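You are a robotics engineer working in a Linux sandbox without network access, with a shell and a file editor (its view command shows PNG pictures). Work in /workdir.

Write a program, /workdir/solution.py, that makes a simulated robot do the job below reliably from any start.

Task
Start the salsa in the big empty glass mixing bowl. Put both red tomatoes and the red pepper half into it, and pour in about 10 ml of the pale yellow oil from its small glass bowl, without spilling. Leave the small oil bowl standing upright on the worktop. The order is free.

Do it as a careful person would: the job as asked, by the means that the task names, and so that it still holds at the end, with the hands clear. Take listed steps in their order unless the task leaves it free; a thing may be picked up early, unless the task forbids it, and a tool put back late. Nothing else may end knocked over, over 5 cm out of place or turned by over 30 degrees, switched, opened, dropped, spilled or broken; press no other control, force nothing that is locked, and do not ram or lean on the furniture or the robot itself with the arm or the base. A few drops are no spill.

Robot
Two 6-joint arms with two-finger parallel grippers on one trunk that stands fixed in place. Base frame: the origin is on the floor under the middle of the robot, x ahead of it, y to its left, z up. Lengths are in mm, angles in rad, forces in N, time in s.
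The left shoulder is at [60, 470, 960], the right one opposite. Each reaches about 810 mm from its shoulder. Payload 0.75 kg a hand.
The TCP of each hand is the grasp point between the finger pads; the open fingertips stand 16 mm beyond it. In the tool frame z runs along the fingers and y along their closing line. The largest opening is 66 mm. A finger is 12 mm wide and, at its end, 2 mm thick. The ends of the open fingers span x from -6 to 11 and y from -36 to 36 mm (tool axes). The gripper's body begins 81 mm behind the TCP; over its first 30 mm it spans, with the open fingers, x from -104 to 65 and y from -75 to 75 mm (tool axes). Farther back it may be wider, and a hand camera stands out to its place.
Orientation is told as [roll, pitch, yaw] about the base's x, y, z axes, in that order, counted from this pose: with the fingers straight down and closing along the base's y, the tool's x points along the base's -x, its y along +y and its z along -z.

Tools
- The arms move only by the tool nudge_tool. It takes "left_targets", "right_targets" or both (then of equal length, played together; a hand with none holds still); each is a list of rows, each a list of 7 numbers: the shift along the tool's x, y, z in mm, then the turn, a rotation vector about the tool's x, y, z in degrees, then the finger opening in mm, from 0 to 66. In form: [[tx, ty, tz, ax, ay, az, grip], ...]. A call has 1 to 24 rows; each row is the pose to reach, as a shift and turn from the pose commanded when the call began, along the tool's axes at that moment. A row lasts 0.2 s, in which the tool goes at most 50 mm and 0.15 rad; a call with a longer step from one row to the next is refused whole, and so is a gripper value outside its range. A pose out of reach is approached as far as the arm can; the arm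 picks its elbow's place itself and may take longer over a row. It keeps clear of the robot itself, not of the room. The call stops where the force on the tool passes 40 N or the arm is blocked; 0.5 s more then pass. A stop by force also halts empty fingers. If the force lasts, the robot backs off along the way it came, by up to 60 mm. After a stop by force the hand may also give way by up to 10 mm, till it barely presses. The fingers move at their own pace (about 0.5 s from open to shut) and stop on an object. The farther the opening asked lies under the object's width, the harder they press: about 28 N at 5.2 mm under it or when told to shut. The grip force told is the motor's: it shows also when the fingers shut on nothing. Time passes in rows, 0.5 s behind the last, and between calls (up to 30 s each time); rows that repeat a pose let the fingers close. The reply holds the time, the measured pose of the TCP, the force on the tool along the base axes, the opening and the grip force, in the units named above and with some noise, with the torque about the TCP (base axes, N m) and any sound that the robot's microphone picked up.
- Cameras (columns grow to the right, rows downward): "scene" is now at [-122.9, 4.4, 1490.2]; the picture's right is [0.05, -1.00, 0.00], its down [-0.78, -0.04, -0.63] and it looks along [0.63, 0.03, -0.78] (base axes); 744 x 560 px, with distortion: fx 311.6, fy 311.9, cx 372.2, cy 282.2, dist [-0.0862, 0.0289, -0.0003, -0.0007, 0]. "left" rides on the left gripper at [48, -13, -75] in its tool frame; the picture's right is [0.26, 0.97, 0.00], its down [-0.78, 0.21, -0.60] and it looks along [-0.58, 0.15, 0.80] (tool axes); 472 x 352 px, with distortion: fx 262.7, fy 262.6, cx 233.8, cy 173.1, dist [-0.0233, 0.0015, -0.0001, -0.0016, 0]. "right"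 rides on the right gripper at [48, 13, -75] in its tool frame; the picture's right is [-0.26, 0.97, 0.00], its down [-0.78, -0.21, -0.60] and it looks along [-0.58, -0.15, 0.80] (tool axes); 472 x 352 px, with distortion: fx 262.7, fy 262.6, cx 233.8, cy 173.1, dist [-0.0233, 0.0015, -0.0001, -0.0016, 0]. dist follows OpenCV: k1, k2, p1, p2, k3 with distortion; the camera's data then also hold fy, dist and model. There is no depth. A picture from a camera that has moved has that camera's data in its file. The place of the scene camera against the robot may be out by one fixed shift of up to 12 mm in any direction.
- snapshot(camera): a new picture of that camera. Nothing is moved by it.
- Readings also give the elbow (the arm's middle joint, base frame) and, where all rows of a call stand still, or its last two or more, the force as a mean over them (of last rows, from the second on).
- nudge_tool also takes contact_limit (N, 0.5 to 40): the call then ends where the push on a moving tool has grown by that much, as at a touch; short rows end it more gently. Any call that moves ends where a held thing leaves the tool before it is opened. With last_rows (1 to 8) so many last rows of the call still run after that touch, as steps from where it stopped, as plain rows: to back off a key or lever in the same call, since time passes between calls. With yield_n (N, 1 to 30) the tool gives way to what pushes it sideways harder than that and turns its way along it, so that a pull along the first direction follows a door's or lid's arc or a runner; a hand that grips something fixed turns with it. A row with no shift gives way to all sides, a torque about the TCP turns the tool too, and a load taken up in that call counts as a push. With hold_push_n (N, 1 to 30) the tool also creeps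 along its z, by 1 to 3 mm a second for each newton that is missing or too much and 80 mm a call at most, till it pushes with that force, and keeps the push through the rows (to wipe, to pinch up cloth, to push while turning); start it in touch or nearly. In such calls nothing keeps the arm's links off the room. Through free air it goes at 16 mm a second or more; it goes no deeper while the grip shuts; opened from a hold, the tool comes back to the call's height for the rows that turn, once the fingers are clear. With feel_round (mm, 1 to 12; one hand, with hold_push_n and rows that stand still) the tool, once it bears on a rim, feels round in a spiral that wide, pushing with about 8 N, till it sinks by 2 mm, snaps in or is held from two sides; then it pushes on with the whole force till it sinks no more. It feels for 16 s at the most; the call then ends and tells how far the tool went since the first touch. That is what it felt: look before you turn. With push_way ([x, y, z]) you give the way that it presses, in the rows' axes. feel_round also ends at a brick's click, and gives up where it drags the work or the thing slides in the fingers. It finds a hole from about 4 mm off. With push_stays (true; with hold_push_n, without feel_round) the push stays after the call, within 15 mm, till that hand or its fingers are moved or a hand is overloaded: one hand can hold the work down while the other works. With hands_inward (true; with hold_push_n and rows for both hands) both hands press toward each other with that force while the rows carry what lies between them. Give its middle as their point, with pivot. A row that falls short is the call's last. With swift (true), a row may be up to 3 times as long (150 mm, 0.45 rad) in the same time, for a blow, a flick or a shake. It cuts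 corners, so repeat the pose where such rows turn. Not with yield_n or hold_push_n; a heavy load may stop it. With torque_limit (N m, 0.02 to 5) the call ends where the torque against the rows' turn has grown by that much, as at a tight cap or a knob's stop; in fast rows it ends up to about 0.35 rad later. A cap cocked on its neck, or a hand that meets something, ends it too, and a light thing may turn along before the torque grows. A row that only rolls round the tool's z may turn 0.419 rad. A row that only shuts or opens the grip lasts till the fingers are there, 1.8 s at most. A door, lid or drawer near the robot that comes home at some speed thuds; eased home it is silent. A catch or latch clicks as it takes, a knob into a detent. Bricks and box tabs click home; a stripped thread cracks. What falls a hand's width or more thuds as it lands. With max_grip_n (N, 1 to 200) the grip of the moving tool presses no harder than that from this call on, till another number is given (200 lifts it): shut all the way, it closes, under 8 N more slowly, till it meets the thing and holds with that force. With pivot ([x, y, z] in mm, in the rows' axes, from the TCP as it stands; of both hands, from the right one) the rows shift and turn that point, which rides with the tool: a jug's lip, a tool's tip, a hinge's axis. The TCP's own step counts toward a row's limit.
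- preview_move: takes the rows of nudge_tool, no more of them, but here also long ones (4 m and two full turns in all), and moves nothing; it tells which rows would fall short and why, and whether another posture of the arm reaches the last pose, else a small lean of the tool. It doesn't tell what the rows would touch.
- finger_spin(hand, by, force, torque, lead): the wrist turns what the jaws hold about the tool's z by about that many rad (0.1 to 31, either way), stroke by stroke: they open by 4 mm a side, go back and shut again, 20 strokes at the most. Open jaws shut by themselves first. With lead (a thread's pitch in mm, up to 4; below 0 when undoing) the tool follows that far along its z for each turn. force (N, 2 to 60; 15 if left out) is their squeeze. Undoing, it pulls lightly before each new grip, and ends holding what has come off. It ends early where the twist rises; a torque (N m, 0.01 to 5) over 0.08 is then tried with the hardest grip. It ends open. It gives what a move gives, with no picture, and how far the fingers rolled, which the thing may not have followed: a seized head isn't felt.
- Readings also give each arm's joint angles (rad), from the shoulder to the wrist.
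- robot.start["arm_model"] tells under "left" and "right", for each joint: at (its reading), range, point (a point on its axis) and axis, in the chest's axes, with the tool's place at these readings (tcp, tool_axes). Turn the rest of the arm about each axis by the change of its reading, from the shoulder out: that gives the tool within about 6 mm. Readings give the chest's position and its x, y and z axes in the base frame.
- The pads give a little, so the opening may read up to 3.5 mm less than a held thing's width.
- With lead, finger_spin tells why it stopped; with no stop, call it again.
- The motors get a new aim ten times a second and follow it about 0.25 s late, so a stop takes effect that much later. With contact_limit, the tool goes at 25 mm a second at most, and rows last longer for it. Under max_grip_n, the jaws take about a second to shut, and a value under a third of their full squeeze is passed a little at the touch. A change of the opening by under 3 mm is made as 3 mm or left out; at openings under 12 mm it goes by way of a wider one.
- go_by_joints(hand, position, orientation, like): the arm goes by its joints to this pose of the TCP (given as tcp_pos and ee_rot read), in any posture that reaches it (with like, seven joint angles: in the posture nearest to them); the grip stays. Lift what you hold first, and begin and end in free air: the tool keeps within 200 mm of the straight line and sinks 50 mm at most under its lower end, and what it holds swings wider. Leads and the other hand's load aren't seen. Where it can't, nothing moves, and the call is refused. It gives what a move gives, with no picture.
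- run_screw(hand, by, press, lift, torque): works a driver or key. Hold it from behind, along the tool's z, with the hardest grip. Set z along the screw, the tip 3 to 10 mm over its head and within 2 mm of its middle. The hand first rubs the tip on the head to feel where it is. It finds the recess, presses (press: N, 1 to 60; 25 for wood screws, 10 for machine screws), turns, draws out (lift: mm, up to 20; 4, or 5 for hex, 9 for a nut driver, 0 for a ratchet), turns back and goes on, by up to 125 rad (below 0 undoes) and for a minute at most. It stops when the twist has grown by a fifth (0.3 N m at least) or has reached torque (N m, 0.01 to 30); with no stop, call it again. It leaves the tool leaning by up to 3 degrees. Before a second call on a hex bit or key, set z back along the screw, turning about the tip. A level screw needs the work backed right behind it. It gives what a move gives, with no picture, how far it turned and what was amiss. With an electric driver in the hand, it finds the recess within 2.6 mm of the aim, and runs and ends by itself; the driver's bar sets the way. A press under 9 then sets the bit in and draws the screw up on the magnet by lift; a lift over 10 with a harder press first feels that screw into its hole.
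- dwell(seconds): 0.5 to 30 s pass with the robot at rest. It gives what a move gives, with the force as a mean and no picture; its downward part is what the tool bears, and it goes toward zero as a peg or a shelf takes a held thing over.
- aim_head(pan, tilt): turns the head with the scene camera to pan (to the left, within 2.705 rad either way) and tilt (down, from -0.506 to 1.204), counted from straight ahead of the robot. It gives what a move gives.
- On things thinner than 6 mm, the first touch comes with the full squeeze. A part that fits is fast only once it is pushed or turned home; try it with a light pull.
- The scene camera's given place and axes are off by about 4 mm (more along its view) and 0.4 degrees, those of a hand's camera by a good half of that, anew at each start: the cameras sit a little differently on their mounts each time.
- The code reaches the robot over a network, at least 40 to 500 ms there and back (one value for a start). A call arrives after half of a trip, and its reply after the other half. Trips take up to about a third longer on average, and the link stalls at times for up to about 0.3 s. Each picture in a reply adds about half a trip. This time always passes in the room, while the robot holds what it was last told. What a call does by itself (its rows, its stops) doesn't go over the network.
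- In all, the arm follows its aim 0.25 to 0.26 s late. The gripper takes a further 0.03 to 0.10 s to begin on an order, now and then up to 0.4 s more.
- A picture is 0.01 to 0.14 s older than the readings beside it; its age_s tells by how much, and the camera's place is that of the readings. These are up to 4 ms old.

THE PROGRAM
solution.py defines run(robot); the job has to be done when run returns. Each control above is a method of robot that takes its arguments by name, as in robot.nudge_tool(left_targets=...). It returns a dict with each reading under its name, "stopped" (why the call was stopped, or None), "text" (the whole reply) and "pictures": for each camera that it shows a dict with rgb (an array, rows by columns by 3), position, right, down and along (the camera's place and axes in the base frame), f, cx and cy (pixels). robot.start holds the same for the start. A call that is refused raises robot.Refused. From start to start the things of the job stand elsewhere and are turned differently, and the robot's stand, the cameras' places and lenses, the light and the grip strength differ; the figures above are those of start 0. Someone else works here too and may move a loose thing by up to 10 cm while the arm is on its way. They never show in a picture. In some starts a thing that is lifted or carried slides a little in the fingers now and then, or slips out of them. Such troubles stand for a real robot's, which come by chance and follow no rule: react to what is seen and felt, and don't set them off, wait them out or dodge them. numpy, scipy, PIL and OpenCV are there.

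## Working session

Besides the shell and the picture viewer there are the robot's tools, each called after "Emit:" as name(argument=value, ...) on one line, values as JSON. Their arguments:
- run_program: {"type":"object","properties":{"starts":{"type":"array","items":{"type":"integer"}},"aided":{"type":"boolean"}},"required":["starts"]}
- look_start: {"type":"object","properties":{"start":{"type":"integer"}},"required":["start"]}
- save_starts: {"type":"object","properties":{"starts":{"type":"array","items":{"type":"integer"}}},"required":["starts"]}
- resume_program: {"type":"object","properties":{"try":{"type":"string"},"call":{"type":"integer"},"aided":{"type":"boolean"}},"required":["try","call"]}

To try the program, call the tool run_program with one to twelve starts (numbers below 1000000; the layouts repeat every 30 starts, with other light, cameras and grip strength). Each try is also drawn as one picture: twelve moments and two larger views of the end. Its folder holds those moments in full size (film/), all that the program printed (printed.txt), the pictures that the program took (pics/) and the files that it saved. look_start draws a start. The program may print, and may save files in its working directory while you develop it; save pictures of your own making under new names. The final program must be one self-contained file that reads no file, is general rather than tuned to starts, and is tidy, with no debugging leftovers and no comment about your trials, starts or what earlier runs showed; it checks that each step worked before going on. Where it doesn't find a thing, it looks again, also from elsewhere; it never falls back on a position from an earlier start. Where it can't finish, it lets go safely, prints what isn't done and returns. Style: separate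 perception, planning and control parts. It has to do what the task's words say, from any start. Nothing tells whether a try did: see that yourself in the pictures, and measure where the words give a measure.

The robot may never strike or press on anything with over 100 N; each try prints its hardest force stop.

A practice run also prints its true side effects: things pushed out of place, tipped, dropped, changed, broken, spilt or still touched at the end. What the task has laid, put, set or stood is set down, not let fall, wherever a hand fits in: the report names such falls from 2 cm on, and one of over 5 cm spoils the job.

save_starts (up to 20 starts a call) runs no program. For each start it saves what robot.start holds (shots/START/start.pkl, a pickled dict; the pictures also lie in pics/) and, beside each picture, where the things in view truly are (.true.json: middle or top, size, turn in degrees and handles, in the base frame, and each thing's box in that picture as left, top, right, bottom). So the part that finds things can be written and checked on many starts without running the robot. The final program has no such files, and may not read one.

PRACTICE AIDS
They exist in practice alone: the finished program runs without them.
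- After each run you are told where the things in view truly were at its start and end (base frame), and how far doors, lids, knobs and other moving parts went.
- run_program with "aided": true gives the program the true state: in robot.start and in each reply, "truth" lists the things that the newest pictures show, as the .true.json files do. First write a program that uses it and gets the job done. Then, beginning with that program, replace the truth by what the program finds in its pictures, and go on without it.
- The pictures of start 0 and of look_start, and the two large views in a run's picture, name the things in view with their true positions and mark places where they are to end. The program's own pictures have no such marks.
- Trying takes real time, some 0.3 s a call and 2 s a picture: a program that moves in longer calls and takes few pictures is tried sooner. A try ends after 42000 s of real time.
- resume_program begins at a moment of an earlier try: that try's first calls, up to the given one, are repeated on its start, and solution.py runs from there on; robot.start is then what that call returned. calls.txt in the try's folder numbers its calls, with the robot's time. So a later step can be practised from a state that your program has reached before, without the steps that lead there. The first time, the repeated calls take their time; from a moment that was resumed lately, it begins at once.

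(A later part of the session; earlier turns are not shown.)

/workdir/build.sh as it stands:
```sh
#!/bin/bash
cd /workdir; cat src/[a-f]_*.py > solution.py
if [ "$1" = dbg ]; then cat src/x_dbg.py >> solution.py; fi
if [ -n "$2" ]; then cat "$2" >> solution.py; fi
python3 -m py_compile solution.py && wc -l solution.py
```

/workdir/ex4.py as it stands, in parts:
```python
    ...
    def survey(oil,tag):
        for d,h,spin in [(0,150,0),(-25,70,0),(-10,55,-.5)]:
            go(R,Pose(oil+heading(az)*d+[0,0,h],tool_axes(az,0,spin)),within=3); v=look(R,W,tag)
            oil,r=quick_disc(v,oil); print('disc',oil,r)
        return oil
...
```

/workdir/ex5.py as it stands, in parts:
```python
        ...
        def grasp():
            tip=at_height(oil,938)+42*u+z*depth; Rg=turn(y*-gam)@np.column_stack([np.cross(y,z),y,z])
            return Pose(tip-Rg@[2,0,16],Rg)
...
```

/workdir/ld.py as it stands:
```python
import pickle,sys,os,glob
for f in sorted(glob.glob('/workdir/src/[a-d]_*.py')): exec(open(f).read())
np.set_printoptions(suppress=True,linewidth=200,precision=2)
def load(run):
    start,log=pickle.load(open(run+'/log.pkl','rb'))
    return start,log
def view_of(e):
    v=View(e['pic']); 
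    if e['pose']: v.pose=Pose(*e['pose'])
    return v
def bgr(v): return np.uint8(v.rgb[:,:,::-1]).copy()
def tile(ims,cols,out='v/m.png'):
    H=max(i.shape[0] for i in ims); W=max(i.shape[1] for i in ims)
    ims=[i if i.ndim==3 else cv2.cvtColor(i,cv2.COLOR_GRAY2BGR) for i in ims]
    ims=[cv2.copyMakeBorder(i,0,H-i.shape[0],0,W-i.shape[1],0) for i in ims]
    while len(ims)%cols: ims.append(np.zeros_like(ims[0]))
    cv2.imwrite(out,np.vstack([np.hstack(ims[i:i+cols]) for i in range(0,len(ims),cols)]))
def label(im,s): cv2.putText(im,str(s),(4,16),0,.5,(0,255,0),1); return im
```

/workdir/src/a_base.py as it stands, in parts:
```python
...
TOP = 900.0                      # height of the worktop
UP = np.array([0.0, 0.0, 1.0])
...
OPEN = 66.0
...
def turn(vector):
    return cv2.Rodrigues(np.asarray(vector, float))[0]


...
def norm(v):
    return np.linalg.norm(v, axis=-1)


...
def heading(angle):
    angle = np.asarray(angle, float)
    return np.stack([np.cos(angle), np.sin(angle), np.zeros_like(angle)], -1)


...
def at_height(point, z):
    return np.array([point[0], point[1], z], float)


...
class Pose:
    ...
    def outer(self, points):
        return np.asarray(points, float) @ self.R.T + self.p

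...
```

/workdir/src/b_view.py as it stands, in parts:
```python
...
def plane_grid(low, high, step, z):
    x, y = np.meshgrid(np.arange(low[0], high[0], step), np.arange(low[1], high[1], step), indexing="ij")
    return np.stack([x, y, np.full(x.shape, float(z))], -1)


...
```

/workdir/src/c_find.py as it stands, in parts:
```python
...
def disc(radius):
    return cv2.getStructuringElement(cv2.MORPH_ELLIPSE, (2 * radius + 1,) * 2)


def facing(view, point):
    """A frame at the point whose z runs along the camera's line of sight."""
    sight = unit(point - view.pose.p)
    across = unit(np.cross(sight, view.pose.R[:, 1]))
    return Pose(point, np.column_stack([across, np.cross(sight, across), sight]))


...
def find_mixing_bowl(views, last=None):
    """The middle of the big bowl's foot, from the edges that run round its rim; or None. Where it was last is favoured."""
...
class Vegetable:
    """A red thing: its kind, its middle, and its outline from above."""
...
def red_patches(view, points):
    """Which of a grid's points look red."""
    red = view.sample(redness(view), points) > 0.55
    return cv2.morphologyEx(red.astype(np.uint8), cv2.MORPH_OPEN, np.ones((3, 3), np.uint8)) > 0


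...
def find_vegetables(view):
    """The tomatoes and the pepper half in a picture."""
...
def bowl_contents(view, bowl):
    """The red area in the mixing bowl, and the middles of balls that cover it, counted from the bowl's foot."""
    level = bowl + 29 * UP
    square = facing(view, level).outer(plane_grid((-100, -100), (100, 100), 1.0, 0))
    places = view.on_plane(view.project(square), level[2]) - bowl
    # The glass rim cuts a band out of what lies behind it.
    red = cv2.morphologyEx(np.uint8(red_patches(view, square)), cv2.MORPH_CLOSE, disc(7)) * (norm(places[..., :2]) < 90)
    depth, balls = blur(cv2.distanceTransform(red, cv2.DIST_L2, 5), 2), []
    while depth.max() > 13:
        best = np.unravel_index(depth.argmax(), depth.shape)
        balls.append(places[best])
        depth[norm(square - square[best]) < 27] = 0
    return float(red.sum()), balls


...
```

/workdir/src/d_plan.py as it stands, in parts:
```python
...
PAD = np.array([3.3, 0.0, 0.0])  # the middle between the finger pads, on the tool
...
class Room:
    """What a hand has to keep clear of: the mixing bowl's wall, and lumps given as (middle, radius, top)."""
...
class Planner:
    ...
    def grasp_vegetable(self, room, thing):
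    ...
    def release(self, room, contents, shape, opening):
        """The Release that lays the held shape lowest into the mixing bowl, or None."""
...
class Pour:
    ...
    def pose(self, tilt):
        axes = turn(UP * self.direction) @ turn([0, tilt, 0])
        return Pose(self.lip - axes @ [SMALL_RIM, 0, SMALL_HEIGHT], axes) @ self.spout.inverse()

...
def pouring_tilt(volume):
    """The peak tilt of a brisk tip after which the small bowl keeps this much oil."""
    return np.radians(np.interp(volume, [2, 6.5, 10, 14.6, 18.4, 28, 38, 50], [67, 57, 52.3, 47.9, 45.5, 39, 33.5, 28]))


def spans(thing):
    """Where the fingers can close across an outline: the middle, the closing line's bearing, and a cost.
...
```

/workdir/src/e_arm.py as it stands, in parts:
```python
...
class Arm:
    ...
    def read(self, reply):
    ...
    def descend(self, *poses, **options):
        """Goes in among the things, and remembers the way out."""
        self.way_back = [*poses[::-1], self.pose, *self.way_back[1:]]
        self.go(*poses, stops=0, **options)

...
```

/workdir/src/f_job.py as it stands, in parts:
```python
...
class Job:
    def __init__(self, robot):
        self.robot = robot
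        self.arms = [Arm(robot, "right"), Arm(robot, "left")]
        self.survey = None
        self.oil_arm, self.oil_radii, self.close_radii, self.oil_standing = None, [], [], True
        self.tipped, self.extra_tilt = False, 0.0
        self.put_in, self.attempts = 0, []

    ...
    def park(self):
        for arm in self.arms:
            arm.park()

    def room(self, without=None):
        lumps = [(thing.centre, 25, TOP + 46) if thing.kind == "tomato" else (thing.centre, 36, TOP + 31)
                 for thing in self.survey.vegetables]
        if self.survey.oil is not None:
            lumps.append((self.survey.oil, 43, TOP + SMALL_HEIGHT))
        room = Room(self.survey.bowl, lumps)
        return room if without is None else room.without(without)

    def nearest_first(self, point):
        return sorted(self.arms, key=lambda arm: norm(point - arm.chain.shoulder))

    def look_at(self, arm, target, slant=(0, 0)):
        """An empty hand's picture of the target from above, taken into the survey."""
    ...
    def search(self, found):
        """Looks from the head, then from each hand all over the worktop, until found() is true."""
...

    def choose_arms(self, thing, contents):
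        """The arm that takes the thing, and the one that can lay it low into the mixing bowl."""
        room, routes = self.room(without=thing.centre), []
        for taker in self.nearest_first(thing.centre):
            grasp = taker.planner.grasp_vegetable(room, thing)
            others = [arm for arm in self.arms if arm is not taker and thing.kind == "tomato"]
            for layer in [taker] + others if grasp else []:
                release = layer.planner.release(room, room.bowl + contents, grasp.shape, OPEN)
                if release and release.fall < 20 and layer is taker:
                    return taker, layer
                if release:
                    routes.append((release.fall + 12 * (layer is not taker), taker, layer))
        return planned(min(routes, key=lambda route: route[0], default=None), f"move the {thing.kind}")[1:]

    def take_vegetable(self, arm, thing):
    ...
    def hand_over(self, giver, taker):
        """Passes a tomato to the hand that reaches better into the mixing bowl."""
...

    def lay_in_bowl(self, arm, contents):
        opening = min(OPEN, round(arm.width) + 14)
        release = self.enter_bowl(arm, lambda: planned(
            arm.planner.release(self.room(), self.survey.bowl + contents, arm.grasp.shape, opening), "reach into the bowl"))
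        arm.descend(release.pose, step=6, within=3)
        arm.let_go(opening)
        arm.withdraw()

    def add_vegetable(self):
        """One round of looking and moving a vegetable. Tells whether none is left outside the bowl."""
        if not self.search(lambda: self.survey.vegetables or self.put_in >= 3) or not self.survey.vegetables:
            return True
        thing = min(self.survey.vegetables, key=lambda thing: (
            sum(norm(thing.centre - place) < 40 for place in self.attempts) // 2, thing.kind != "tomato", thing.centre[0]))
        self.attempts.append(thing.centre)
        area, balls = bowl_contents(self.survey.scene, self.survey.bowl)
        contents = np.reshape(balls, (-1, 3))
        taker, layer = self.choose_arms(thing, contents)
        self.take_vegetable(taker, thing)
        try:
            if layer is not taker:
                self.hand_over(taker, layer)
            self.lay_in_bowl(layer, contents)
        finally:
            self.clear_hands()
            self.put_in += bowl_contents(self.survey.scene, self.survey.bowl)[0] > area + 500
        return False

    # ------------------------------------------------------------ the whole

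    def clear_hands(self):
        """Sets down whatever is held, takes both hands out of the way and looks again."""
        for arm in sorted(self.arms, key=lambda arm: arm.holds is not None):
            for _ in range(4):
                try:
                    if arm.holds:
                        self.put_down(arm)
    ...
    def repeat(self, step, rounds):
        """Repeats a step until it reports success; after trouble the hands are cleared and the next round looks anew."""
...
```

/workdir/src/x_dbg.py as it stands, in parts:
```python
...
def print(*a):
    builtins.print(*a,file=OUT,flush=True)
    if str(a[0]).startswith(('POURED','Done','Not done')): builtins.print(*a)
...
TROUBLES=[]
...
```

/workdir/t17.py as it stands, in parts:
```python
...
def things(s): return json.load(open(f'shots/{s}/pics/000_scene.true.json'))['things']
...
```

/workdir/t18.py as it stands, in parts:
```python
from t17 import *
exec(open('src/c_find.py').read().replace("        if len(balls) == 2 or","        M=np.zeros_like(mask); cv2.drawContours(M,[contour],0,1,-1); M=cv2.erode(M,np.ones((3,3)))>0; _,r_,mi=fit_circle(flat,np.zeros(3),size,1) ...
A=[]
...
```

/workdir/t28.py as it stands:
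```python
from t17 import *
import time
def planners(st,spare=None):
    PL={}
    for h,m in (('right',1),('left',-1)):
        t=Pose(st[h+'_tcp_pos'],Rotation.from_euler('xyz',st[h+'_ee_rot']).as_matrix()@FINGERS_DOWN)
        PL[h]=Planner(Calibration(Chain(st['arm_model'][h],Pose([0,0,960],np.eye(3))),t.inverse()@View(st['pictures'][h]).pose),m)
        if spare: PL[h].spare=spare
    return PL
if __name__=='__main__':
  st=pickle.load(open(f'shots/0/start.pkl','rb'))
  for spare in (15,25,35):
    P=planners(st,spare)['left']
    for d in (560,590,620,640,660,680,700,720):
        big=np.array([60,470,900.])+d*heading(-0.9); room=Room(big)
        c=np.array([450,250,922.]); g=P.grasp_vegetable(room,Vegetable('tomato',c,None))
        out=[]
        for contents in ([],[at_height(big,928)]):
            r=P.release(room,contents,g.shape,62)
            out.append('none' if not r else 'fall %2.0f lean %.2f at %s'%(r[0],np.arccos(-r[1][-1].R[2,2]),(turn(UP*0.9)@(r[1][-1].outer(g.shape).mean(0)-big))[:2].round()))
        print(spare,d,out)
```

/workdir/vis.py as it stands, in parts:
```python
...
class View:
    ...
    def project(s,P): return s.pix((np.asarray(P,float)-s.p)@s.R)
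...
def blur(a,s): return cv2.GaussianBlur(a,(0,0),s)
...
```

```bash
cd /workdir; python3 - <<'E'
s=open('src/d_plan.py').read()
s=s.replace("[67, 57, 52.3, 47.9, 45.5, 39, 33.5, 28]","[67, 57, 52.3, 48, 45.8, 39.5, 34, 28]")
open('src/d_plan.py','w').write(s)
s=open('src/f_job.py').read()
s=s.replace("self.put_in, self.attempts = 0, []","self.put_in, self.attempts, self.red_area, self.contents = 0, [], 0.0, np.zeros((0, 3))")
s=s.replace('''    def choose_arms(self, thing, contents):''','''    def look_into_bowl(self):
        """Counts what has newly come into the mixing bowl, and notes where its contents lie."""
        arm, other = self.nearest_first(self.survey.bowl)
        other.park()
        area, self.contents = bowl_contents(self.look_at(arm, self.survey.bowl + 29 * UP), self.survey.bowl)
        self.put_in += area > self.red_area + 500
        self.red_area = max(self.red_area, area)

    def choose_arms(self, thing):''')
s=s.replace("layer.planner.release(room, room.bowl + contents, grasp.shape, OPEN)","layer.planner.release(room, room.bowl + self.contents, grasp.shape, OPEN)")
s=s.replace("def lay_in_bowl(self, arm, contents):","def lay_in_bowl(self, arm):")
s=s.replace("self.survey.bowl + contents, arm.grasp.shape","self.survey.bowl + self.contents, arm.grasp.shape")
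s=s.replace("arm.descend(release.pose, step=6, within=3)","arm.descend(release.pose, step=6)")
a=s.index('        if not self.search(lambda: self.survey.vegetables or')
b=s.index('    # ------------------------------------------------------------ the whole')
s=s[:a]+'''        if self.attempts:
            self.look_into_bowl()
        if not self.search(lambda: self.survey.vegetables or self.put_in >= 3) or not self.survey.vegetables:
            return True
        thing = min(self.survey.vegetables, key=lambda thing: (
            sum(norm(thing.centre - place) < 40 for place in self.attempts) // 2, thing.kind != "tomato", thing.centre[0]))
        self.attempts.append(thing.centre)
        taker, layer = self.choose_arms(thing)
        self.take_vegetable(taker, thing)
        if layer is not taker:
            self.hand_over(taker, layer)
        self.lay_in_bowl(layer)
        return False

'''+s[b:]
open('src/f_job.py','w').write(s)
s=open('src/c_find.py').read()
s=s.replace("    return float(red.sum()), balls\n","    return float(red.sum()), np.reshape(balls, (-1, 3))\n")
open('src/c_find.py','w').write(s)
E
cat > xp.py <<'E'

def _run(robot):
    job=Job(robot)
    job.repeat(job.get_bearings,2)
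    job.repeat(job.add_vegetable, 10)
    job.clear_hands()
    print('POURED',job.put_in,TROUBLES)
E
./build.sh dbg xp.py; cat t57.py
```

```text
1672 solution.py
from ld import *
import re
ims=[]
for run in sys.argv[1:]:
    start,log=load(run)
    bowl=None
    for e in log:
        if e.get('side')=='scene' and 'pic' in e and e['tag']=='scene add_vegetable/search':
            v=view_of(e); bowl=find_mixing_bowl([v],bowl)
            if bowl is None: continue
            area,balls=bowl_contents(v,bowl)
            if area<300: continue
            pts=plane_grid(bowl-90,bowl+90,0.8,TOP+28)
            im=np.uint8(v.sample(v.rgb,pts,cv2.INTER_CUBIC).clip(0,255)[::-1,::-1,::-1]).copy()
            red=np.uint8(red_patches(v,plane_grid(bowl-90,bowl+90,2.0,TOP+28)))[::-1,::-1]
            red=cv2.resize(red,im.shape[:2],interpolation=cv2.INTER_NEAREST)
            cv2.drawContours(im,cv2.findContours(red,cv2.RETR_LIST,cv2.CHAIN_APPROX_NONE)[0],-1,(255,255,0),1)
            for b in balls: cv2.circle(im,(int((90-b[1])/.8),int((90-b[0])/.8)),int(23.5/.8),(0,255,0),1)
            ims.append(label(im,'%s %d %d'%(run[-2:],e['n'],area)))
tile(ims,9)
```

Emit:
run_program(starts=[70,3,27,29])

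```text
start 70: the program ran to its end; ended at 155 s after 87 calls; force stops 0; side effects: none; picture: runs/078_start70/film.png
truly, at the start (base frame, mm): tomato middle [421.0, 200.0, 923.0]; glass mixing bowl middle [460.0, -30.0, 949.0], turned 5.0 degrees; tomato middle [544.0, 203.0, 921.0]; red pepper half middle [415.0, -296.0, 916.0], turned 7.0 degrees; oil bowl middle [520.0, -236.0, 919.0], turned -91.0 degrees; speckled worktop top [740.0, -50.0, 900.0], turned -90.0 degrees; teaspoon middle [460.0, 650.0, 907.0], turned -82.0 degrees; pastry brush middle [540.0, 670.0, 906.0], turned -75.0 degrees
truly, at the end (base frame, mm): tomato middle [451.0, -71.0, 929.0]; glass mixing bowl middle [460.0, -30.0, 949.0], turned 4.0 degrees; tomato middle [498.0, -48.0, 928.0]; red pepper half middle [469.0, 5.0, 923.0], turned 54.0 degrees; oil bowl middle [520.0, -236.0, 919.0], turned -91.0 degrees; speckled worktop top [740.0, -50.0, 900.0], turned -90.0 degrees; teaspoon middle [460.0, 650.0, 907.0], turned -82.0 degrees; pastry brush middle [540.0, 670.0, 906.0], turned -75.0 degrees
POURED 3 []

start 3: the program ran to its end; ended at 246 s after 119 calls; force stops 0; side effects: none; picture: runs/078_start3/film.png
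truly, at the start (base frame, mm): tomato middle [614.0, 163.0, 923.0]; glass mixing bowl middle [576.0, -34.0, 949.0], turned 177.0 degrees; tomato middle [714.0, 257.0, 921.0]; red pepper half middle [527.0, -253.0, 916.0], turned -63.0 degrees; oil bowl middle [652.0, -276.0, 919.0], turned 51.0 degrees; speckled worktop top [890.0, 50.0, 900.0], turned -90.0 degrees
truly, at the end (base frame, mm): tomato middle [579.0, -70.0, 928.0]; glass mixing bowl middle [576.0, -34.0, 949.0], turned 177.0 degrees; tomato middle [594.0, -6.0, 928.0]; red pepper half middle [545.0, -17.0, 921.0], turned 172.0 degrees; oil bowl middle [652.0, -276.0, 919.0], turned 51.0 degrees; speckled worktop top [890.0, 50.0, 900.0], turned -90.0 degrees
POURED 3 []

start 27: the program ran to its end; ended at 164 s after 80 calls; force stops 0; side effects: none; picture: runs/078_start27/film.png
truly, at the start (base frame, mm): tomato middle [470.0, 243.0, 923.0]; glass mixing bowl middle [413.0, -58.0, 949.0], turned -80.0 degrees; tomato middle [547.0, 240.0, 921.0]; red pepper half middle [347.0, -274.0, 916.0], turned 126.0 degrees; oil bowl middle [481.0, -354.0, 919.0], turned -114.0 degrees; speckled worktop top [740.0, -50.0, 900.0], turned -90.0 degrees; teaspoon middle [460.0, 650.0, 907.0], turned -82.0 degrees; pastry brush middle [540.0, 670.0, 906.0], turned -75.0 degrees
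truly, at the end (base frame, mm): tomato middle [408.0, -100.0, 929.0]; glass mixing bowl middle [413.0, -58.0, 949.0], turned -80.0 degrees; tomato middle [390.0, -52.0, 928.0]; red pepper half middle [453.0, -35.0, 926.0], turned 113.0 degrees; oil bowl middle [481.0, -354.0, 919.0], turned -114.0 degrees; speckled worktop top [740.0, -50.0, 900.0], turned -90.0 degrees; teaspoon middle [460.0, 650.0, 907.0], turned -82.0 degrees; pastry brush middle [540.0, 670.0, 906.0], turned -75.0 degrees
truly, parts that move: right middle cupboard door turns from 0 (shut) to 108 (open) degrees: 0 at the start, 0 to 0 on the way, 0 at the end
POURED 3 []

start 29: the program ran to its end; ended at 158 s after 89 calls; force stops 0; side effects: none; picture: runs/078_start29/film.png
truly, at the start (base frame, mm): tomato middle [346.0, 271.0, 923.0]; glass mixing bowl middle [332.0, 60.0, 949.0], turned -178.0 degrees; tomato middle [470.0, 217.0, 921.0]; red pepper half middle [346.0, -219.0, 916.0], turned -93.0 degrees; oil bowl middle [454.0, -116.0, 919.0], turned 81.0 degrees; speckled worktop top [690.0, 50.0, 900.0], turned -90.0 degrees; kitchen scale tare button middle [408.0, -731.0, 919.0], slid to -0.0 (shut 0.0, open 2.0); kitchen scale middle [490.0, -670.0, 909.0], turned -86.0 degrees; teaspoon middle [410.0, 750.0, 907.0], turned -82.0 degrees; pastry brush middle [490.0, 770.0, 906.0], turned -75.0 degrees
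truly, at the end (base frame, mm): tomato middle [307.0, 29.0, 928.0]; glass mixing bowl middle [332.0, 60.0, 949.0], turned -178.0 degrees; tomato middle [330.0, 82.0, 926.0]; red pepper half middle [365.0, 44.0, 923.0], turned -69.0 degrees; oil bowl middle [454.0, -116.0, 919.0], turned 81.0 degrees; speckled worktop top [690.0, 50.0, 900.0], turned -90.0 degrees; kitchen scale tare button middle [408.0, -731.0, 919.0], slid to -0.0 (shut 0.0, open 2.0); kitchen scale middle [490.0, -670.0, 909.0], turned -86.0 degrees; teaspoon middle [410.0, 750.0, 907.0], turned -82.0 degrees; pastry brush middle [490.0, 770.0, 906.0], turned -75.0 degrees
truly, parts that move: kitchen scale tare button slides from 0 (shut) to 2 (open) mm: -0 at the start, -0 to -0 on the way, -0 at the end; right middle cupboard door turns from 0 (shut) to 108 (open) degrees: 0 at the start, 0 to 0 on the way, 0 at the end
POURED 3 []
```

```bash
cd /workdir; cat > t64.py <<'E'
from ld import *
import re
ims=[]
for run in sys.argv[1:]:
    start,log=load(run)
    bowl=None
    for e in log:
        if 'pic' not in e: continue
        if e.get('side')=='scene':
            b=find_mixing_bowl([view_of(e)],bowl) if bowl is None or 'look_into' in e['tag'] else None
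            bowl=bowl if b is None else b
        elif 'look_into_bowl' in e['tag']:
            v=view_of(e); area,balls=bowl_contents(v,bowl); im=bgr(v)
            for b in balls:
                cv2.polylines(im,[np.int32(v.project(bowl+b+23.5*heading(np.arange(24)*np.pi/12)))],True,(0,255,0),1)
            cv2.polylines(im,[np.int32(v.project(bowl+98*UP+102*heading(np.arange(48)*np.pi/24)))],True,(255,255,0),1)
            ims.append(cv2.resize(label(im,'%s %d %d'%(run[-2:],e['n'],area)),None,fx=SC,fy=SC,interpolation=cv2.INTER_AREA)) if (SC:=0.65) else 0
tile(ims,6)
E
python3 t64.py runs/078_*; grep -h -E "bowl_contents|release|go lay_in|LETGO" runs/078_*/log.txt | cut -c1-170
```

```text
   release fall 2 at [ -5. -34.  31.]
   release fall 2 at [ -5. -34.  31.]
[23 39s] go lay_in_bowl l [390. -95. 938.] lean 0.66 sp 30 calls 1 err [ 0.  -0.  -0.7] [ 0.2 -0.1 -0.1] w 47.6 F 25
[24] LETGO 47.6 -> 61.6
[25 45s] go lay_in_bowl l [ 369.  -62. 1046.] lean 0.66 sp 31 calls 1 err [ 0.4 -0.1 -6.6] [ 0.6 -0.   0.2] w 61.6 F 11
   bowl_contents (1964.0, [array([ -3.48, -40.59])])
   release fall 14 at [ 46. -19.  43.]
   release fall 15 at [ 46. -19.  44.]
[47 95s] go lay_in_bowl l [439. -80. 950.] lean 0.78 sp 35 calls 1 err [0.2 1.8 1. ] [-0.2 -0.1 -0.1] w 48.2 F 13
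[48] LETGO 48.2 -> 62.2
[49 100s] go lay_in_bowl l [ 428.  -52. 1046.] lean 0.78 sp 29 calls 1 err [-0.6 -1.  -5.4] [ 0.8  0.5 -0.1] w 62.2 F 10
   bowl_contents (4063.0, [array([-21.75,   8.01]), array([ -4.44, -40.89])])
   release fall 3 at [38. 18. 26.]
   release fall 6 at [38. 18. 25.]
[72 147s] go lay_in_bowl r [429. -37. 938.] lean 0.42 sp 70 calls 1 err [-0.   0.9  0.5] [-0.1 -0.1  0.4] w 58.8 F 6
[73] LETGO 58.8 -> 66.1
[74 152s] go lay_in_bowl r [ 420.  -51. 1041.] lean 0.41 sp 43 calls 1 err [-0.2  1.5 -9. ] [-1.   0.5 -0.2] w 66.1 F 9
   bowl_contents (7335.0, [array([32.37, 21.51]), array([-21.39,   6.09]), array([ -4.22, -42.6 ])])
   release fall 2 at [-22. -26.  31.]
   release fall 2 at [-22. -26.  30.]
[26 42s] go lay_in_bowl l [316.  36. 937.] lean 0.15 sp 104 calls 1 err [ 0.6 -0.7  5.5] [-0.4 -0.5 -0.1] w 47.5 F 4
[27] LETGO 47.5 -> 62.3
[28 46s] go lay_in_bowl l [ 316.   36. 1047.] lean 0.14 sp 56 calls 1 err [0.4 0.8 2. ] [-0.3 -0.6  0. ] w 62.3 F 21
   bowl_contents (2097.0, [array([-22.29, -30.83])])
   release fall 2 at [ 5. 15. 30.]
   release fall 2 at [ 5. 15. 30.]
[54 92s] go lay_in_bowl l [348.  78. 936.] lean 0.00 sp 95 calls 1 err [ 0.  -0.6  1.2] [-0.2  0.   0.3] w 47.5 F 5
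[55] LETGO 47.5 -> 62.3
[56 96s] go lay_in_bowl l [ 346.   78. 1044.] lean 0.01 sp 50 calls 1 err [-0.6  0.5 -2.1] [0.  0.1 0.1] w 62.3 F 25
   bowl_contents (4194.0, [array([-24.16, -31.9 ]), array([ 4.19, 14.26])])
   release fall 15 at [ 46. -19.  38.]
   release fall 18 at [ 38. -18.  37.]
[80 139s] go lay_in_bowl r [379.  51. 952.] lean 0.30 sp 38 calls 1 err [1.3 0.5 2.1] [ 0.5 -0.5 -0.1] w 58.3 F 11
[81] LETGO 58.3 -> 65.9
[82 143s] go lay_in_bowl r [ 358.   15. 1044.] lean 0.29 sp 37 calls 1 err [-0.2  0.6 -7.3] [-0.8  0.4  0.3] w 65.9 F 10
   bowl_contents (7499.0, [array([ 9.4 , -1.58]), array([ 36.06, -13.96]), array([-25.16, -31.88]), array([-3.49, 22.68])])
   release None
   release fall 15 at [ 9. 41. 43.]
[28] LETGO 46.7 -> 66.1
   release fall 15 at [ 9. 41. 45.]
[37 74s] go lay_in_bowl r [569.   6. 951.] lean 0.90 sp 29 calls 1 err [1.  0.5 0.8] [ 0.3 -0.  -0.2] w 47.5 F 13
[38] LETGO 47.5 -> 66.1
[39 79s] go lay_in_bowl r [ 545.  -13. 1048.] lean 0.89 sp 29 calls 1 err [ -0.1   1.9 -17.5] [-0.9  1.3  0.4] w 66.1 F 9
   bowl_contents (1905.0, [array([  5.16, -36.81])])
   release None
   release fall 14 at [29. 18. 42.]
[71] LETGO 48.6 -> 66.1
   release fall 11 at [38. 18. 39.]
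[81 168s] go lay_in_bowl r [595. -14. 946.] lean 0.78 sp 28 calls 1 err [-1.6 -0.2 -3.4] [-0.1  0.8 -0.1] w 46.7 F 27
[82] LETGO 46.7 -> 65.0
[83 173s] go lay_in_bowl r [ 570.  -36. 1047.] lean 0.77 sp 27 calls 1 err [ -0.8   3.  -20.2] [-1.1  1.5  0.2] w 65.0 F 10
   bowl_contents (3516.0, [array([24.04, 23.9 ])])
   release fall 30 at [  5. -15.  53.]
   release fall 27 at [ 0. -0. 50.]
[111 233s] go lay_in_bowl r [555. -37. 961.] lean 0.66 sp 26 calls 1 err [-2.9  5.   5.8] [ 0.6 -0.3  0.1] w 57.4 F 18
[112] LETGO 57.4 -> 66.1
[113 237s] go lay_in_bowl r [ 530.  -55. 1050.] lean 0.66 sp 26 calls 1 err [  2.2  -3.  -10.8] [-0.9  1.  -0.2] w 66.1 F 8
   bowl_contents (6975.0, [array([-19.11,  15.  ]), array([  7.93, -33.88]), array([22.34, 27.7 ]), array([-45.03,  10.61])])
   release fall 6 at [ -5. -34.  35.]
   release fall 2 at [ -5. -34.  31.]
[24 34s] go lay_in_bowl l [465. -57. 938.] lean 0.66 sp 35 calls 1 err [-0.7  1.3 -1.4] [0.2 0.1 0.1] w 47.2 F 14
[25] LETGO 47.2 -> 61.2
[26 39s] go lay_in_bowl l [ 438.  -27. 1049.] lean 0.65 sp 34 calls 1 err [-1.2  0.8 -6.2] [ 0.5  0.5 -0. ] w 61.2 F 10
   bowl_contents (2263.0, [array([ -3.6, -45.2])])
   release fall 7 at [ 38. -18.  36.]
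   release fall 7 at [ 38. -18.  36.]
[51 88s] go lay_in_bowl l [509. -39. 943.] lean 0.78 sp 42 calls 1 err [1.2 0.9 2.9] [-0.5 -0.2  0.3] w 47.2 F 6
[52] LETGO 47.2 -> 61.6
[53 93s] go lay_in_bowl l [ 491.  -11. 1048.] lean 0.77 sp 38 calls 1 err [-0.8 -1.  -2.7] [-0.   0.1 -0.2] w 61.6 F 11
   bowl_contents (4406.0, [array([ -4.92, -44.76]), array([ 42.53, -20.91])])
   release fall 2 at [ 0. 26. 23.]
   release fall 4 at [ 9. 41. 25.]
[78 138s] go lay_in_bowl r [476.  15. 937.] lean 0.54 sp 43 calls 1 err [2.6 0.2 5.5] [ 0.6 -0.9 -0.1] w 58.0 F 8
[79] LETGO 58.0 -> 66.0
[80 142s] go lay_in_bowl r [ 443.  -16. 1043.] lean 0.53 sp 45 calls 1 err [ 0.6 -0.2 -8.1] [-0.6  0.6  0.3] w 66.0 F 26
   bowl_contents (7495.0, [array([10.49, 36.36]), array([ -5.41, -43.82]), array([ 41.32, -20.4 ])])
```

View /workdir/v/m.png

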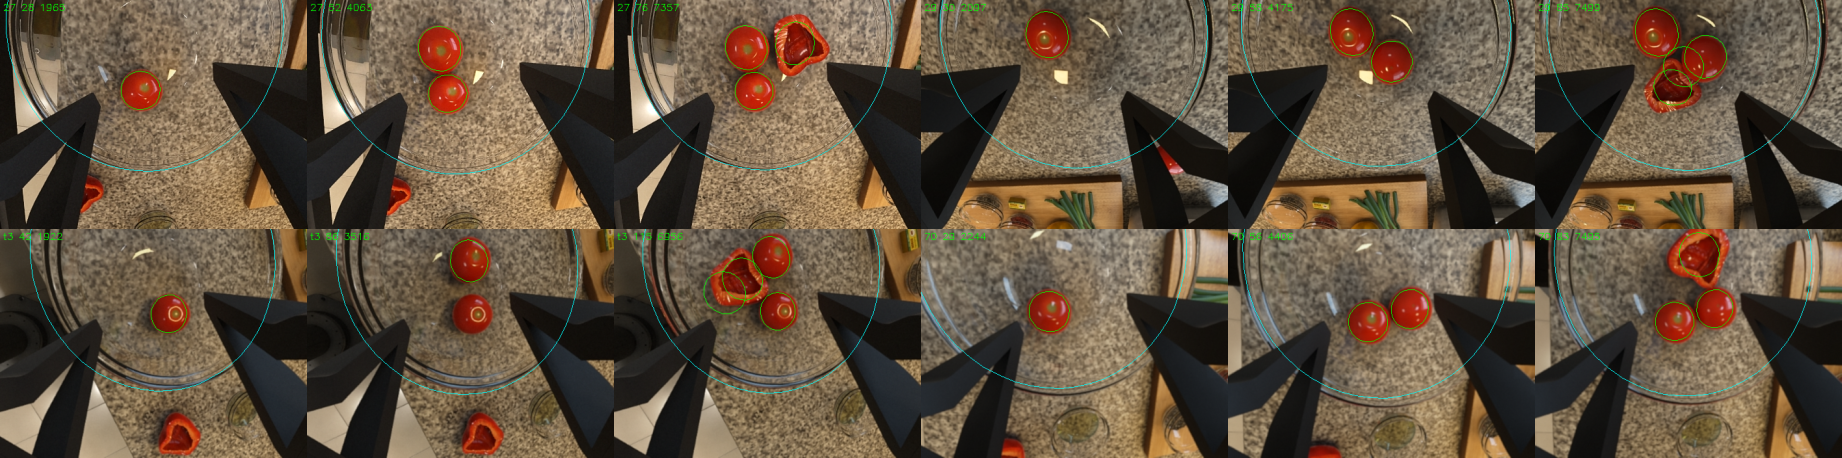

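```bash
cd /workdir; python3 - <<'E'
from ld import *
start,log=load('runs/078_start3')
e=[e for e in log if e.get('side')!='scene' and 'look_into_bowl' in e['tag']][1]
v=view_of(e); bowl=np.array([576.,-34,900]); level=bowl+29*UP
sq=facing(v,level).outer(plane_grid((-100,-100),(100,100),1.0,0))
red=np.uint8(red_patches(v,sq)); cs,h=cv2.findContours(cv2.morphologyEx(red,cv2.MORPH_CLOSE,disc(7)),cv2.RETR_CCOMP,1)
print([(cv2.contourArea(c),'hole' if k[3]>=0 else 'outer') for c,k in zip(cs,h[0])])
E
python3 - <<'E'
s=open('/workdir/src/c_find.py').read()
old=s[s.index("    # The glass rim cuts a band"):s.index("    depth, balls = blur(")]
new='''    red = cv2.morphologyEx(np.uint8(red_patches(view, square)), cv2.MORPH_CLOSE, disc(4))
    # Green stalks and glints leave holes in the red.
    cv2.drawContours(red, cv2.findContours(red, cv2.RETR_EXTERNAL, cv2.CHAIN_APPROX_NONE)[0], -1, 1, cv2.FILLED)
    red[norm(places[..., :2]) > 90] = 0
'''
open('/workdir/src/c_find.py','w').write(s.replace(old,new))
E
python3 t64.py runs/078_*
```

```text
[(3770.0, 'outer')]
```

View /workdir/v/m.png

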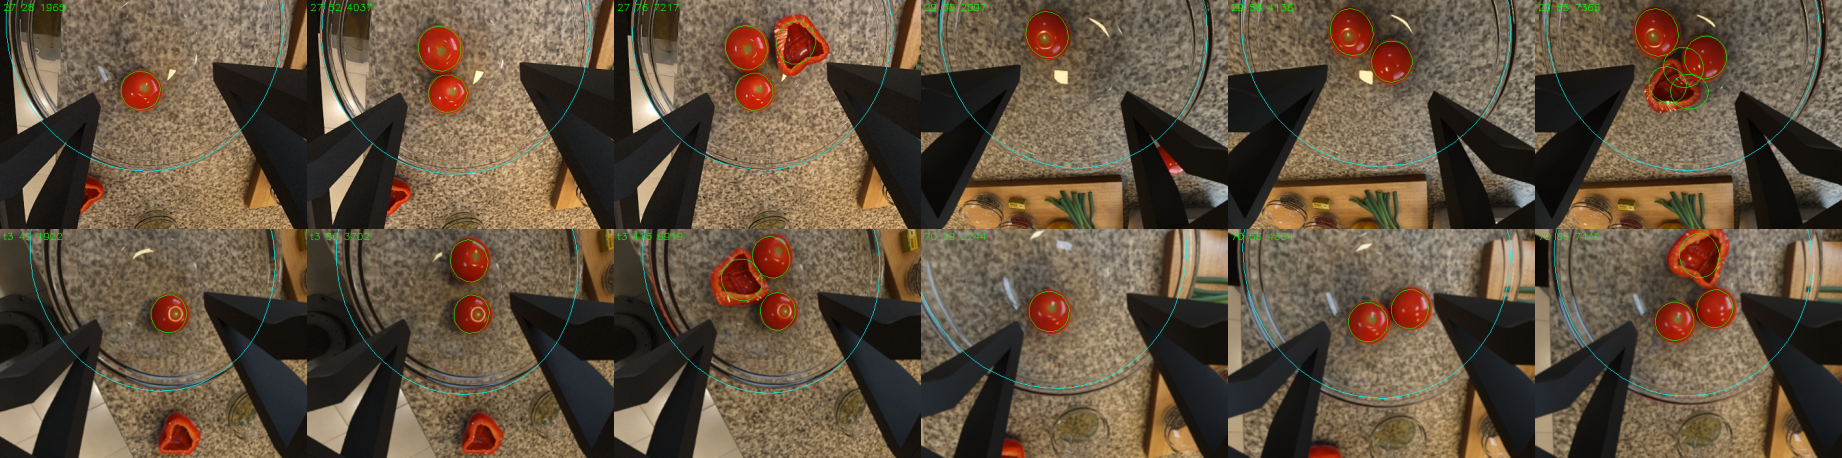

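```bash
cd /workdir; cat t32.py; nproc
```

```text
from t28 import *
spare=float(sys.argv[1])
for s in map(int,sys.argv[2:]):
    st=pickle.load(open(f'shots/{s}/start.pkl','rb')); v=View(st['pictures']['scene']); PL=planners(st,spare); T=things(s)
    g=lambda n:[np.array(t['centre']) for t in T if t['name']==n]
    big=at_height(g('glass mixing bowl')[0],TOP); oil=at_height(g('oil bowl')[0],TOP)
    F=find_vegetables(v)
    lumps=[(oil,42,938)]+[(f.centre,25 if f.kind=='tomato' else 36,946 if f.kind=='tomato' else 931) for f in F]
    room=Room(big,lumps); line='%2d L%.0f R%.0f'%(s,norm((big-[60,470,0])[:2]),norm((big-[60,-470,0])[:2])); contents=[]
    t0=time.time(); R=PL['right']
    vp=R.viewpoint(room,oil+15*UP); pin=R.pinch(room.without(oil),oil,.73)
    if pin:
        pour=R.pour(room.without(oil),pin.way_out[-1],pin.pose.inverse()@Pose(oil,np.eye(3)),.73)
        line+=' vp%3.0f pin%3.0f pour%3.0f/%3.0f'%(R.spare_reach(vp),R.spare_reach(pin.pose),R.spare_reach(pour.pose(.3)),R.spare_reach(pour.pose(.73)))
    else: line+=' NOPINCH'
    for f in sorted(F,key=lambda f:(f.kind!='tomato',f.centre[0])):
        room=room.without(f.centre); h='left' if f.kind=='tomato' else 'right'
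        gr=PL[h].grasp_vegetable(room,f)
        if not gr: line+=' | NOGRASP'; continue
        r=PL[h].release(room,contents,gr.shape,66); tag=h[0]
        if h=='left' and (not r or r.fall>=20):
            r2=R.release(room,contents,gr.shape,66)
            if r2 and (not r or r2.fall+12<r.fall):
                r=r2; tag='H'; h='right'
                if not PL['left'].meeting(R,big,gr.shape.mean(0)): tag+='nomeet'
                if not R.free_place(room): tag+='noplace'
        line+=' | %s %s '%(f.kind[:3],tag)+('NONE' if not r else 'f%2.0f l%.2f s%3.0f'%(r.fall,np.arccos(-r.pose.R[2,2]),PL[h].spare_reach(r.pose)))
        if r:
            c=at_height(r.pose.outer(gr.shape).mean(0)-big,0); c*=min(1,34/(norm(c)+1e-9))
            for o in contents:
                d=at_height(o-big-c,0)
                if norm(d)<47: o+=unit(d)*(47-norm(d))
            contents.append(at_height(big+c,928))
    print(line,'%.0fs'%(time.time()-t0),flush=True)
2
```

```bash
cd /workdir; cat > t65.py <<'E'
from t28 import *
import ld
start,log=ld.load('runs/076_start28')
e=[e for e in log if 'pic' in e and e.get('side')!='scene' and e['tag'].endswith('look_at')][-1]
P=[t for t in find_vegetables(ld.view_of(e)) if t.kind!='tomato'][0]
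rng=np.random.default_rng(0)
for s in map(int,sys.argv[1:]):
    st=pickle.load(open(f'shots/{s}/start.pkl','rb')); PL=planners(st,25); T=things(s); R=PL['right']
    g=lambda n:[np.array(t['centre']) for t in T if t['name']==n]
    big=at_height(g('glass mixing bowl')[0],TOP); oil=at_height(g('oil bowl')[0],TOP); c=at_height(g('red pepper half')[0],TOP+29)
    room=Room(big,[(oil,43,938)]); line='%2d R%.0f '%(s,norm((big-[60,-470,0])[:2])); t0=time.time()
    for k in range(6):
        f=Vegetable('pepper half',c,c+(P.outline-P.centre)@turn(UP*rng.uniform(0,6.3)).T)
        gr=R.grasp_vegetable(room,f)
        if not gr: line+=' NOGRASP'; continue
        while True:
            b=np.array([r*heading(a) for r,a in zip(42*np.sqrt(rng.uniform(0,1,2)),rng.uniform(0,6.3,2))])
            if norm(b[0]-b[1])>47: break
        r=R.release(room,big+b+29*UP,gr.shape,66)
        cl=gr.pose.R[:,1]; sp=min(spans(f),key=lambda s:norm(s[0]-gr.pose.outer(PAD))+30*abs(np.cross(heading(s[1]),cl)[2]))
        line+=' | l%.1f c%.1f '%(np.arccos(-gr.pose.R[2,2]),sp[2])+('NONE' if not r else 'f%2.0f'%r.fall)
    print(line,'%.0fs'%(time.time()-t0),flush=True)
E
(python3 t65.py $(seq 0 14) > v/a.txt 2>&1 &  python3 t65.py $(seq 15 29) > v/b.txt 2>&1; wait); cat v/a.txt v/b.txt
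```

```text
 0 R589  | l0.0 c2.8 f 8 | l0.0 c3.1 f12 | l0.0 c3.2 f10 | l0.0 c2.8 f13 | l0.0 c2.5 f 9 | l0.0 c2.7 f 8 4s
 1 R517  | l0.0 c2.6 f11 | l0.0 c2.5 f15 | l0.0 c3.1 f 2 | l0.0 c2.8 f16 | l0.0 c3.1 f 3 | l0.0 c3.1 f15 4s
 2 R547  | l0.0 c2.6 f15 | l0.0 c2.7 f 2 | l0.0 c3.3 f 8 | l0.0 c2.6 f13 | l0.0 c2.6 f 2 | l0.0 c3.0 f 2 4s
 3 R676  | l0.0 c2.6 f21 | l0.0 c3.1 f34 | l0.0 c2.8 f32 | l0.0 c2.6 f34 | l0.0 c2.8 f29 | l0.0 c2.6 f25 2s
 4 R630  | l0.0 c2.6 f23 | l0.2 c3.1 f21 | l0.0 c2.9 f30 | l0.0 c3.0 f22 | l0.0 c2.9 f20 | l0.2 c2.6 f26 5s
 5 R591  | l0.0 c2.6 f12 | l0.0 c2.8 f10 | l0.0 c2.8 f16 | l0.0 c2.6 f18 | l0.0 c2.6 f 6 | l0.0 c2.5 f 2 3s
 6 R523  | l0.0 c3.0 f 7 | l0.0 c2.5 f 6 | l0.0 c2.7 f 2 | l0.0 c2.6 f 4 | l0.0 c2.6 f11 | l0.0 c2.6 f11 4s
 7 R649  | l0.0 c2.6 f19 | l0.0 c2.9 f23 | l0.0 c2.6 f19 | l0.0 c2.9 f25 | l0.0 c3.1 f24 | l0.0 c3.1 f24 2s
 8 R629  | l0.0 c2.6 f16 | l0.0 c2.6 f20 | l0.0 c3.1 f24 | l0.0 c2.8 f24 | l0.0 c2.8 f29 | l0.0 c2.6 f 2 3s
 9 R607  | l0.0 c2.5 f15 | l0.0 c3.1 f25 | l0.0 c2.9 f17 | l0.0 c2.8 f 6 | l0.0 c2.8 f20 | l0.0 c2.6 f10 3s
10 R595  | l0.0 c2.7 f14 | l0.0 c2.7 f17 | l0.0 c2.9 f 6 | l0.0 c2.8 f 6 | l0.0 c2.9 f 8 | l0.0 c2.6 f 3 2s
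11 R556  | l0.0 c2.7 f 3 | l0.0 c3.1 f 5 | l0.0 c2.7 f 2 | l0.0 c2.5 f12 | l0.0 c2.9 f 9 | l0.0 c2.6 f 7 3s
12 R553  | l0.0 c2.6 f 9 | l0.0 c2.6 f11 | l0.0 c3.0 f 7 | l0.0 c2.6 f 6 | l0.0 c2.7 f 6 | l0.0 c2.5 f 3 3s
13 R523  | l0.0 c2.6 f 4 | l0.0 c2.7 f 3 | l0.0 c2.5 f 6 | l0.0 c2.8 f10 | l0.0 c2.6 f 3 | l0.0 c2.8 f 2 4s
14 R595  | l0.0 c2.8 f 5 | l0.0 c2.7 f23 | l0.0 c2.5 f 9 | l0.0 c3.0 f 9 | l0.0 c3.0 f11 | l0.0 c2.8 f11 2s
15 R521  | l0.0 c2.8 f 8 | l0.0 c2.8 f 9 | l0.0 c2.8 f 7 | l0.0 c2.8 f10 | l0.0 c2.5 f 6 | l0.0 c2.7 f 5 6s
16 R516  | l0.0 c2.6 f10 | l0.0 c2.5 f15 | l0.0 c3.0 f 3 | l0.0 c2.8 f16 | l0.0 c3.1 f 2 | l0.0 c2.8 f15 4s
17 R560  | l0.0 c2.6 f17 | l0.0 c2.7 f 2 | l0.0 c3.3 f 9 | l0.0 c2.6 f11 | l0.0 c2.6 f 2 | l0.0 c3.0 f 2 3s
18 R596  | l0.0 c2.6 f 4 | l0.0 c3.1 f19 | l0.0 c2.8 f10 | l0.0 c2.6 f22 | l0.0 c2.8 f10 | l0.0 c2.6 f 2 2s
19 R622  | l0.0 c2.6 f22 | l0.0 c3.1 f18 | l0.0 c2.6 f26 | l0.0 c3.0 f12 | l0.0 c2.9 f21 | l0.0 c2.6 f21 2s
20 R622  | l0.0 c2.6 f17 | l0.0 c2.8 f17 | l0.0 c2.8 f18 | l0.0 c2.6 f20 | l0.0 c2.6 f15 | l0.0 c2.5 f 5 2s
21 R516  | l0.0 c3.0 f 7 | l0.0 c2.5 f11 | l0.0 c2.7 f 2 | l0.0 c2.6 f 3 | l0.0 c2.6 f 6 | l0.0 c2.6 f11 4s
22 R535  | l0.0 c2.6 f 3 | l0.0 c2.9 f 2 | l0.0 c3.0 f 2 | l0.0 c2.9 f 3 | l0.0 c3.1 f10 | l0.0 c3.0 f10 4s
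23 R588  | l0.0 c2.6 f10 | l0.0 c2.6 f 9 | l0.0 c3.1 f15 | l0.0 c2.8 f12 | l0.0 c2.8 f22 | l0.0 c2.6 f 2 3s
24 R579  | l0.0 c2.5 f 8 | l0.0 c3.1 f22 | l0.0 c2.9 f14 | l0.0 c2.8 f 2 | l0.0 c2.8 f16 | l0.0 c2.6 f 4 4s
25 R640  | l0.0 c2.7 f23 | l0.0 c2.7 f27 | l0.0 c2.9 f25 | l0.0 c2.8 f30 | l0.0 c2.9 f25 | l0.0 c2.6 f 2 2s
26 R635  | l0.0 c2.7 f25 | l0.0 c3.1 f22 | l0.0 c2.7 f 2 | l0.0 c2.5 f23 | l0.0 c2.9 f17 | l0.0 c2.6 f21 2s
27 R543  | l0.0 c2.6 f10 | l0.0 c2.6 f 9 | l0.0 c2.7 f 6 | l0.0 c2.6 f 2 | l0.0 c2.7 f 5 | l0.0 c2.5 f 2 4s
28 R557  | l0.0 c2.6 f 3 | l0.0 c2.7 f 3 | l0.0 c2.5 f 4 | l0.0 c2.8 f 9 | l0.0 c2.6 f 4 | l0.0 c2.8 f 2 4s
29 R596  | l0.0 c2.8 f 8 | l0.0 c2.7 f22 | l0.0 c2.5 f19 | l0.0 c3.0 f 8 | l0.0 c3.1 f11 | l0.0 c2.8 f17 2s
```

```bash
cd /workdir; for d in runs/*_start49; do echo $d; tail -8 $d/printed.txt | cut -c1-200; done; awk 'length>125{print FILENAME": "FNR": "length}' src/[a-f]_*.py; python3 -m pyflakes solution.py 2>&1 | head
```

```text
runs/042_start49
[19] look r True upd [-0.3 -0.9 -0. ] [ 0.1 -0.   0. ] scale 1.0021+-0.0038
   measure_oil [ 497.95 -310.58] 27.35 ml share 0.49
PEEK open 21.7 [{'name': 'oil bowl', 'centre': [500.0, -317.0, 919.0], 'size': [87.0, 87.0, 38.0], 'yaw': 148.0, 'tilt': 0, 'foot_top_z': [900.0, 938.0]}]
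[21] TAKE oil bowl 3.4 21.7
PEEK taken 3.4 [{'name': 'oil bowl', 'centre': [500.0, -318.0, 919.0], 'size': [87.0, 87.0, 38.0], 'yaw': 147.0, 'tilt': 1, 'foot_top_z': [899.0, 939.0]}]
[23 30s] go pinch_oil_bowl r [ 478. -276.  950.] lean 0.30 sp 115 calls 1 err [-1.  -0.3 -3.7] [-0.1  0.5 -0.4] w 3.4 F 11
  [24] TEXT stopped in row 6 (right hand): the held thing left the tool; the commanded pose is now the measured one
TROUBLE the oil bowl slipped out of the right hand
runs/047_start49
[49] look r True upd [-0.3 -0.1  0.1] [-0.   0.1  0. ] scale 1.0037+-0.0030
   survey True bowl [452.  20.] oil [ 494. -310.] [('pep', 461, -166), ('tom', 489, 262), ('tom', 549, 190)]
   measure_oil [ 498.07 -312.53] 16.40 ml share 1.00
[51 99s] go look_at r [ 498. -319. 1037.] lean 0.15 sp 50 calls 1 err [0.7 0.6 2.3] [ 0.1 -0.2 -0.1] w 66.1 F 15
[52] look r True upd [-0.2  0.1  0.4] [0.  0.1 0. ] scale 1.0037+-0.0030
   survey True bowl [452.  20.] oil [ 492. -310.] [('pep', 461, -166), ('tom', 488, 262), ('tom', 550, 190)]
   measure_oil [ 498.01 -312.64] 16.22 ml share 0.99
POURED 11.988758500483254 [np.float64(28.3), np.float64(16.3)]
runs/048_start49
runs/049_start49
runs/050_start49
runs/051_start49
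runs/052_start49
runs/053_start49
runs/054_start49
runs/055_start49
runs/056_start49
runs/057_start49
runs/058_start49
runs/059_start49
    self.follow(poses, step, swing)
    ~~~~~~~~~~~^^^^^^^^^^^^^^^^^^^^
  File "solution.py", line 1119, in follow
    self.play(aims + aims[-1:] + (aims[-1:] + rows_between(aims[-1], self.settled) if self.holds == "oil bowl" else []))
    ~~~~~~~~~^^^^^^^^^^^^^^^^^^^^^^^^^^^^^^^^^^^^^^^^^^^^^^^^^^^^^^^^^^^^^^^^^^^^^^^^^^^^^^^^^^^^^^^^^^^^^^^^^^^^^^^^^^^
  File "solution.py", line 1090, in play
    raise Trouble(f"the {lost} slipped out of the {self.side} hand")
<run_path>.Trouble: the oil bowl slipped out of the right hand
runs/060_start49
runs/061_start49
runs/062_start49
runs/063_start49
m 57.0 [374.3, 3.6, 1099.8] [-0.234, -0.208, 1.835] None
nudge_tool 62.2 [380.6, -6.4, 1114.0] [-0.059, -0.599, 1.768] None
dwell 67.4 [380.5, -6.1, 1111.6] [-0.056, -0.597, 1.763] None
dwell 71.2 [380.4, -6.2, 1111.2] [-0.056, -0.597, 1.763] None
snapshot 71.2 [380.4, -6.2, 1111.2] [-0.056, -0.597, 1.763] None
runs/064_start49
nudge_tool 55.3 [369.1, 3.3, 1058.3] [-0.201, -0.304, 1.829] None
nudge_tool 56.9 [369.8, 2.0, 1061.3] [-0.185, -0.349, 1.823] None
nudge_tool 58.5 [370.9, 1.3, 1062.8] [-0.169, -0.398, 1.817] None
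nudge_tool 60.0 [370.4, -0.1, 1065.2] [-0.145, -0.444, 1.806] None
nudge_tool 61.6 [371.7, -1.6, 1066.3] [-0.127, -0.491, 1.803] None
dwell 65.8 [371.4, -2.0, 1066.7] [-0.127, -0.492, 1.803] None
runs/065_start49
nudge_tool 58.5 [371.1, -1.7, 1066.9] [-0.127, -0.483, 1.8] None
dwell 60.2 [371.4, -1.5, 1066.8] [-0.127, -0.489, 1.8] None
nudge_tool 61.4 [371.9, -3.1, 1068.8] [-0.106, -0.534, 1.789] None
dwell 63.2 [371.7, -3.4, 1069.1] [-0.106, -0.536, 1.789] None
nudge_tool 64.7 [372.2, -4.4, 1070.0] [-0.086, -0.579, 1.78] None
dwell 66.5 [372.2, -4.6, 1070.1] [-0.086, -0.581, 1.78] None
nudge_tool 68.7 [373.0, -4.8, 1070.8] [-0.07, -0.606, 1.771] None
dwell 72.4 [372.7, -5.4, 1069.5] [-0.066, -0.604, 1.77] None
runs/066_start49
nudge_tool 59.1 [367.0, -0.9, 1072.7] [-0.246, -0.262, 1.843] None
dwell 63.3 [367.4, -0.5, 1073.1] [-0.249, -0.26, 1.844] None
runs/067_start49
[99] look r True upd [-0.7 -0.4  0.5] [-0.  0. -0.] scale 1.0047+-0.0025
   survey True bowl [452.  20.] oil [ 478. -288.] [('tom', 476, -163), ('tom', 488, 262), ('tom', 549, 190)]
   measure_oil [ 480.75 -289.64] 16.31 ml share 0.99
[101 201s] go look_at r [ 481. -296. 1037.] lean 0.15 sp 59 calls 1 err [ 0.4 -0.5 -2.8] [-0.2  0.2 -0.4] w 66.1 F 27
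[102] look r True upd [-0.3 -0.4  0.3] [-0.  0.  0.] scale 1.0047+-0.0025
   survey True bowl [452.  20.] oil [ 478. -288.] [('tom', 477, -163), ('tom', 488, 262), ('tom', 549, 190)]
   measure_oil [ 480.59 -289.67] 16.21 ml share 1.00
POURED 11.968730528025663 [28.2, 27.6, 21.1, 16.3] [28.3, 26.9]
src/c_find.py: 80: 127
src/d_plan.py: 25: 127
src/d_plan.py: 40: 130
src/d_plan.py: 66: 127
src/d_plan.py: 130: 127
src/d_plan.py: 150: 128
src/d_plan.py: 249: 126
src/d_plan.py: 269: 129
src/d_plan.py: 285: 128
src/d_plan.py: 339: 128
src/d_plan.py: 404: 131
src/e_arm.py: 151: 127
src/f_job.py: 264: 129
python3.13: No module named pyflakes
```

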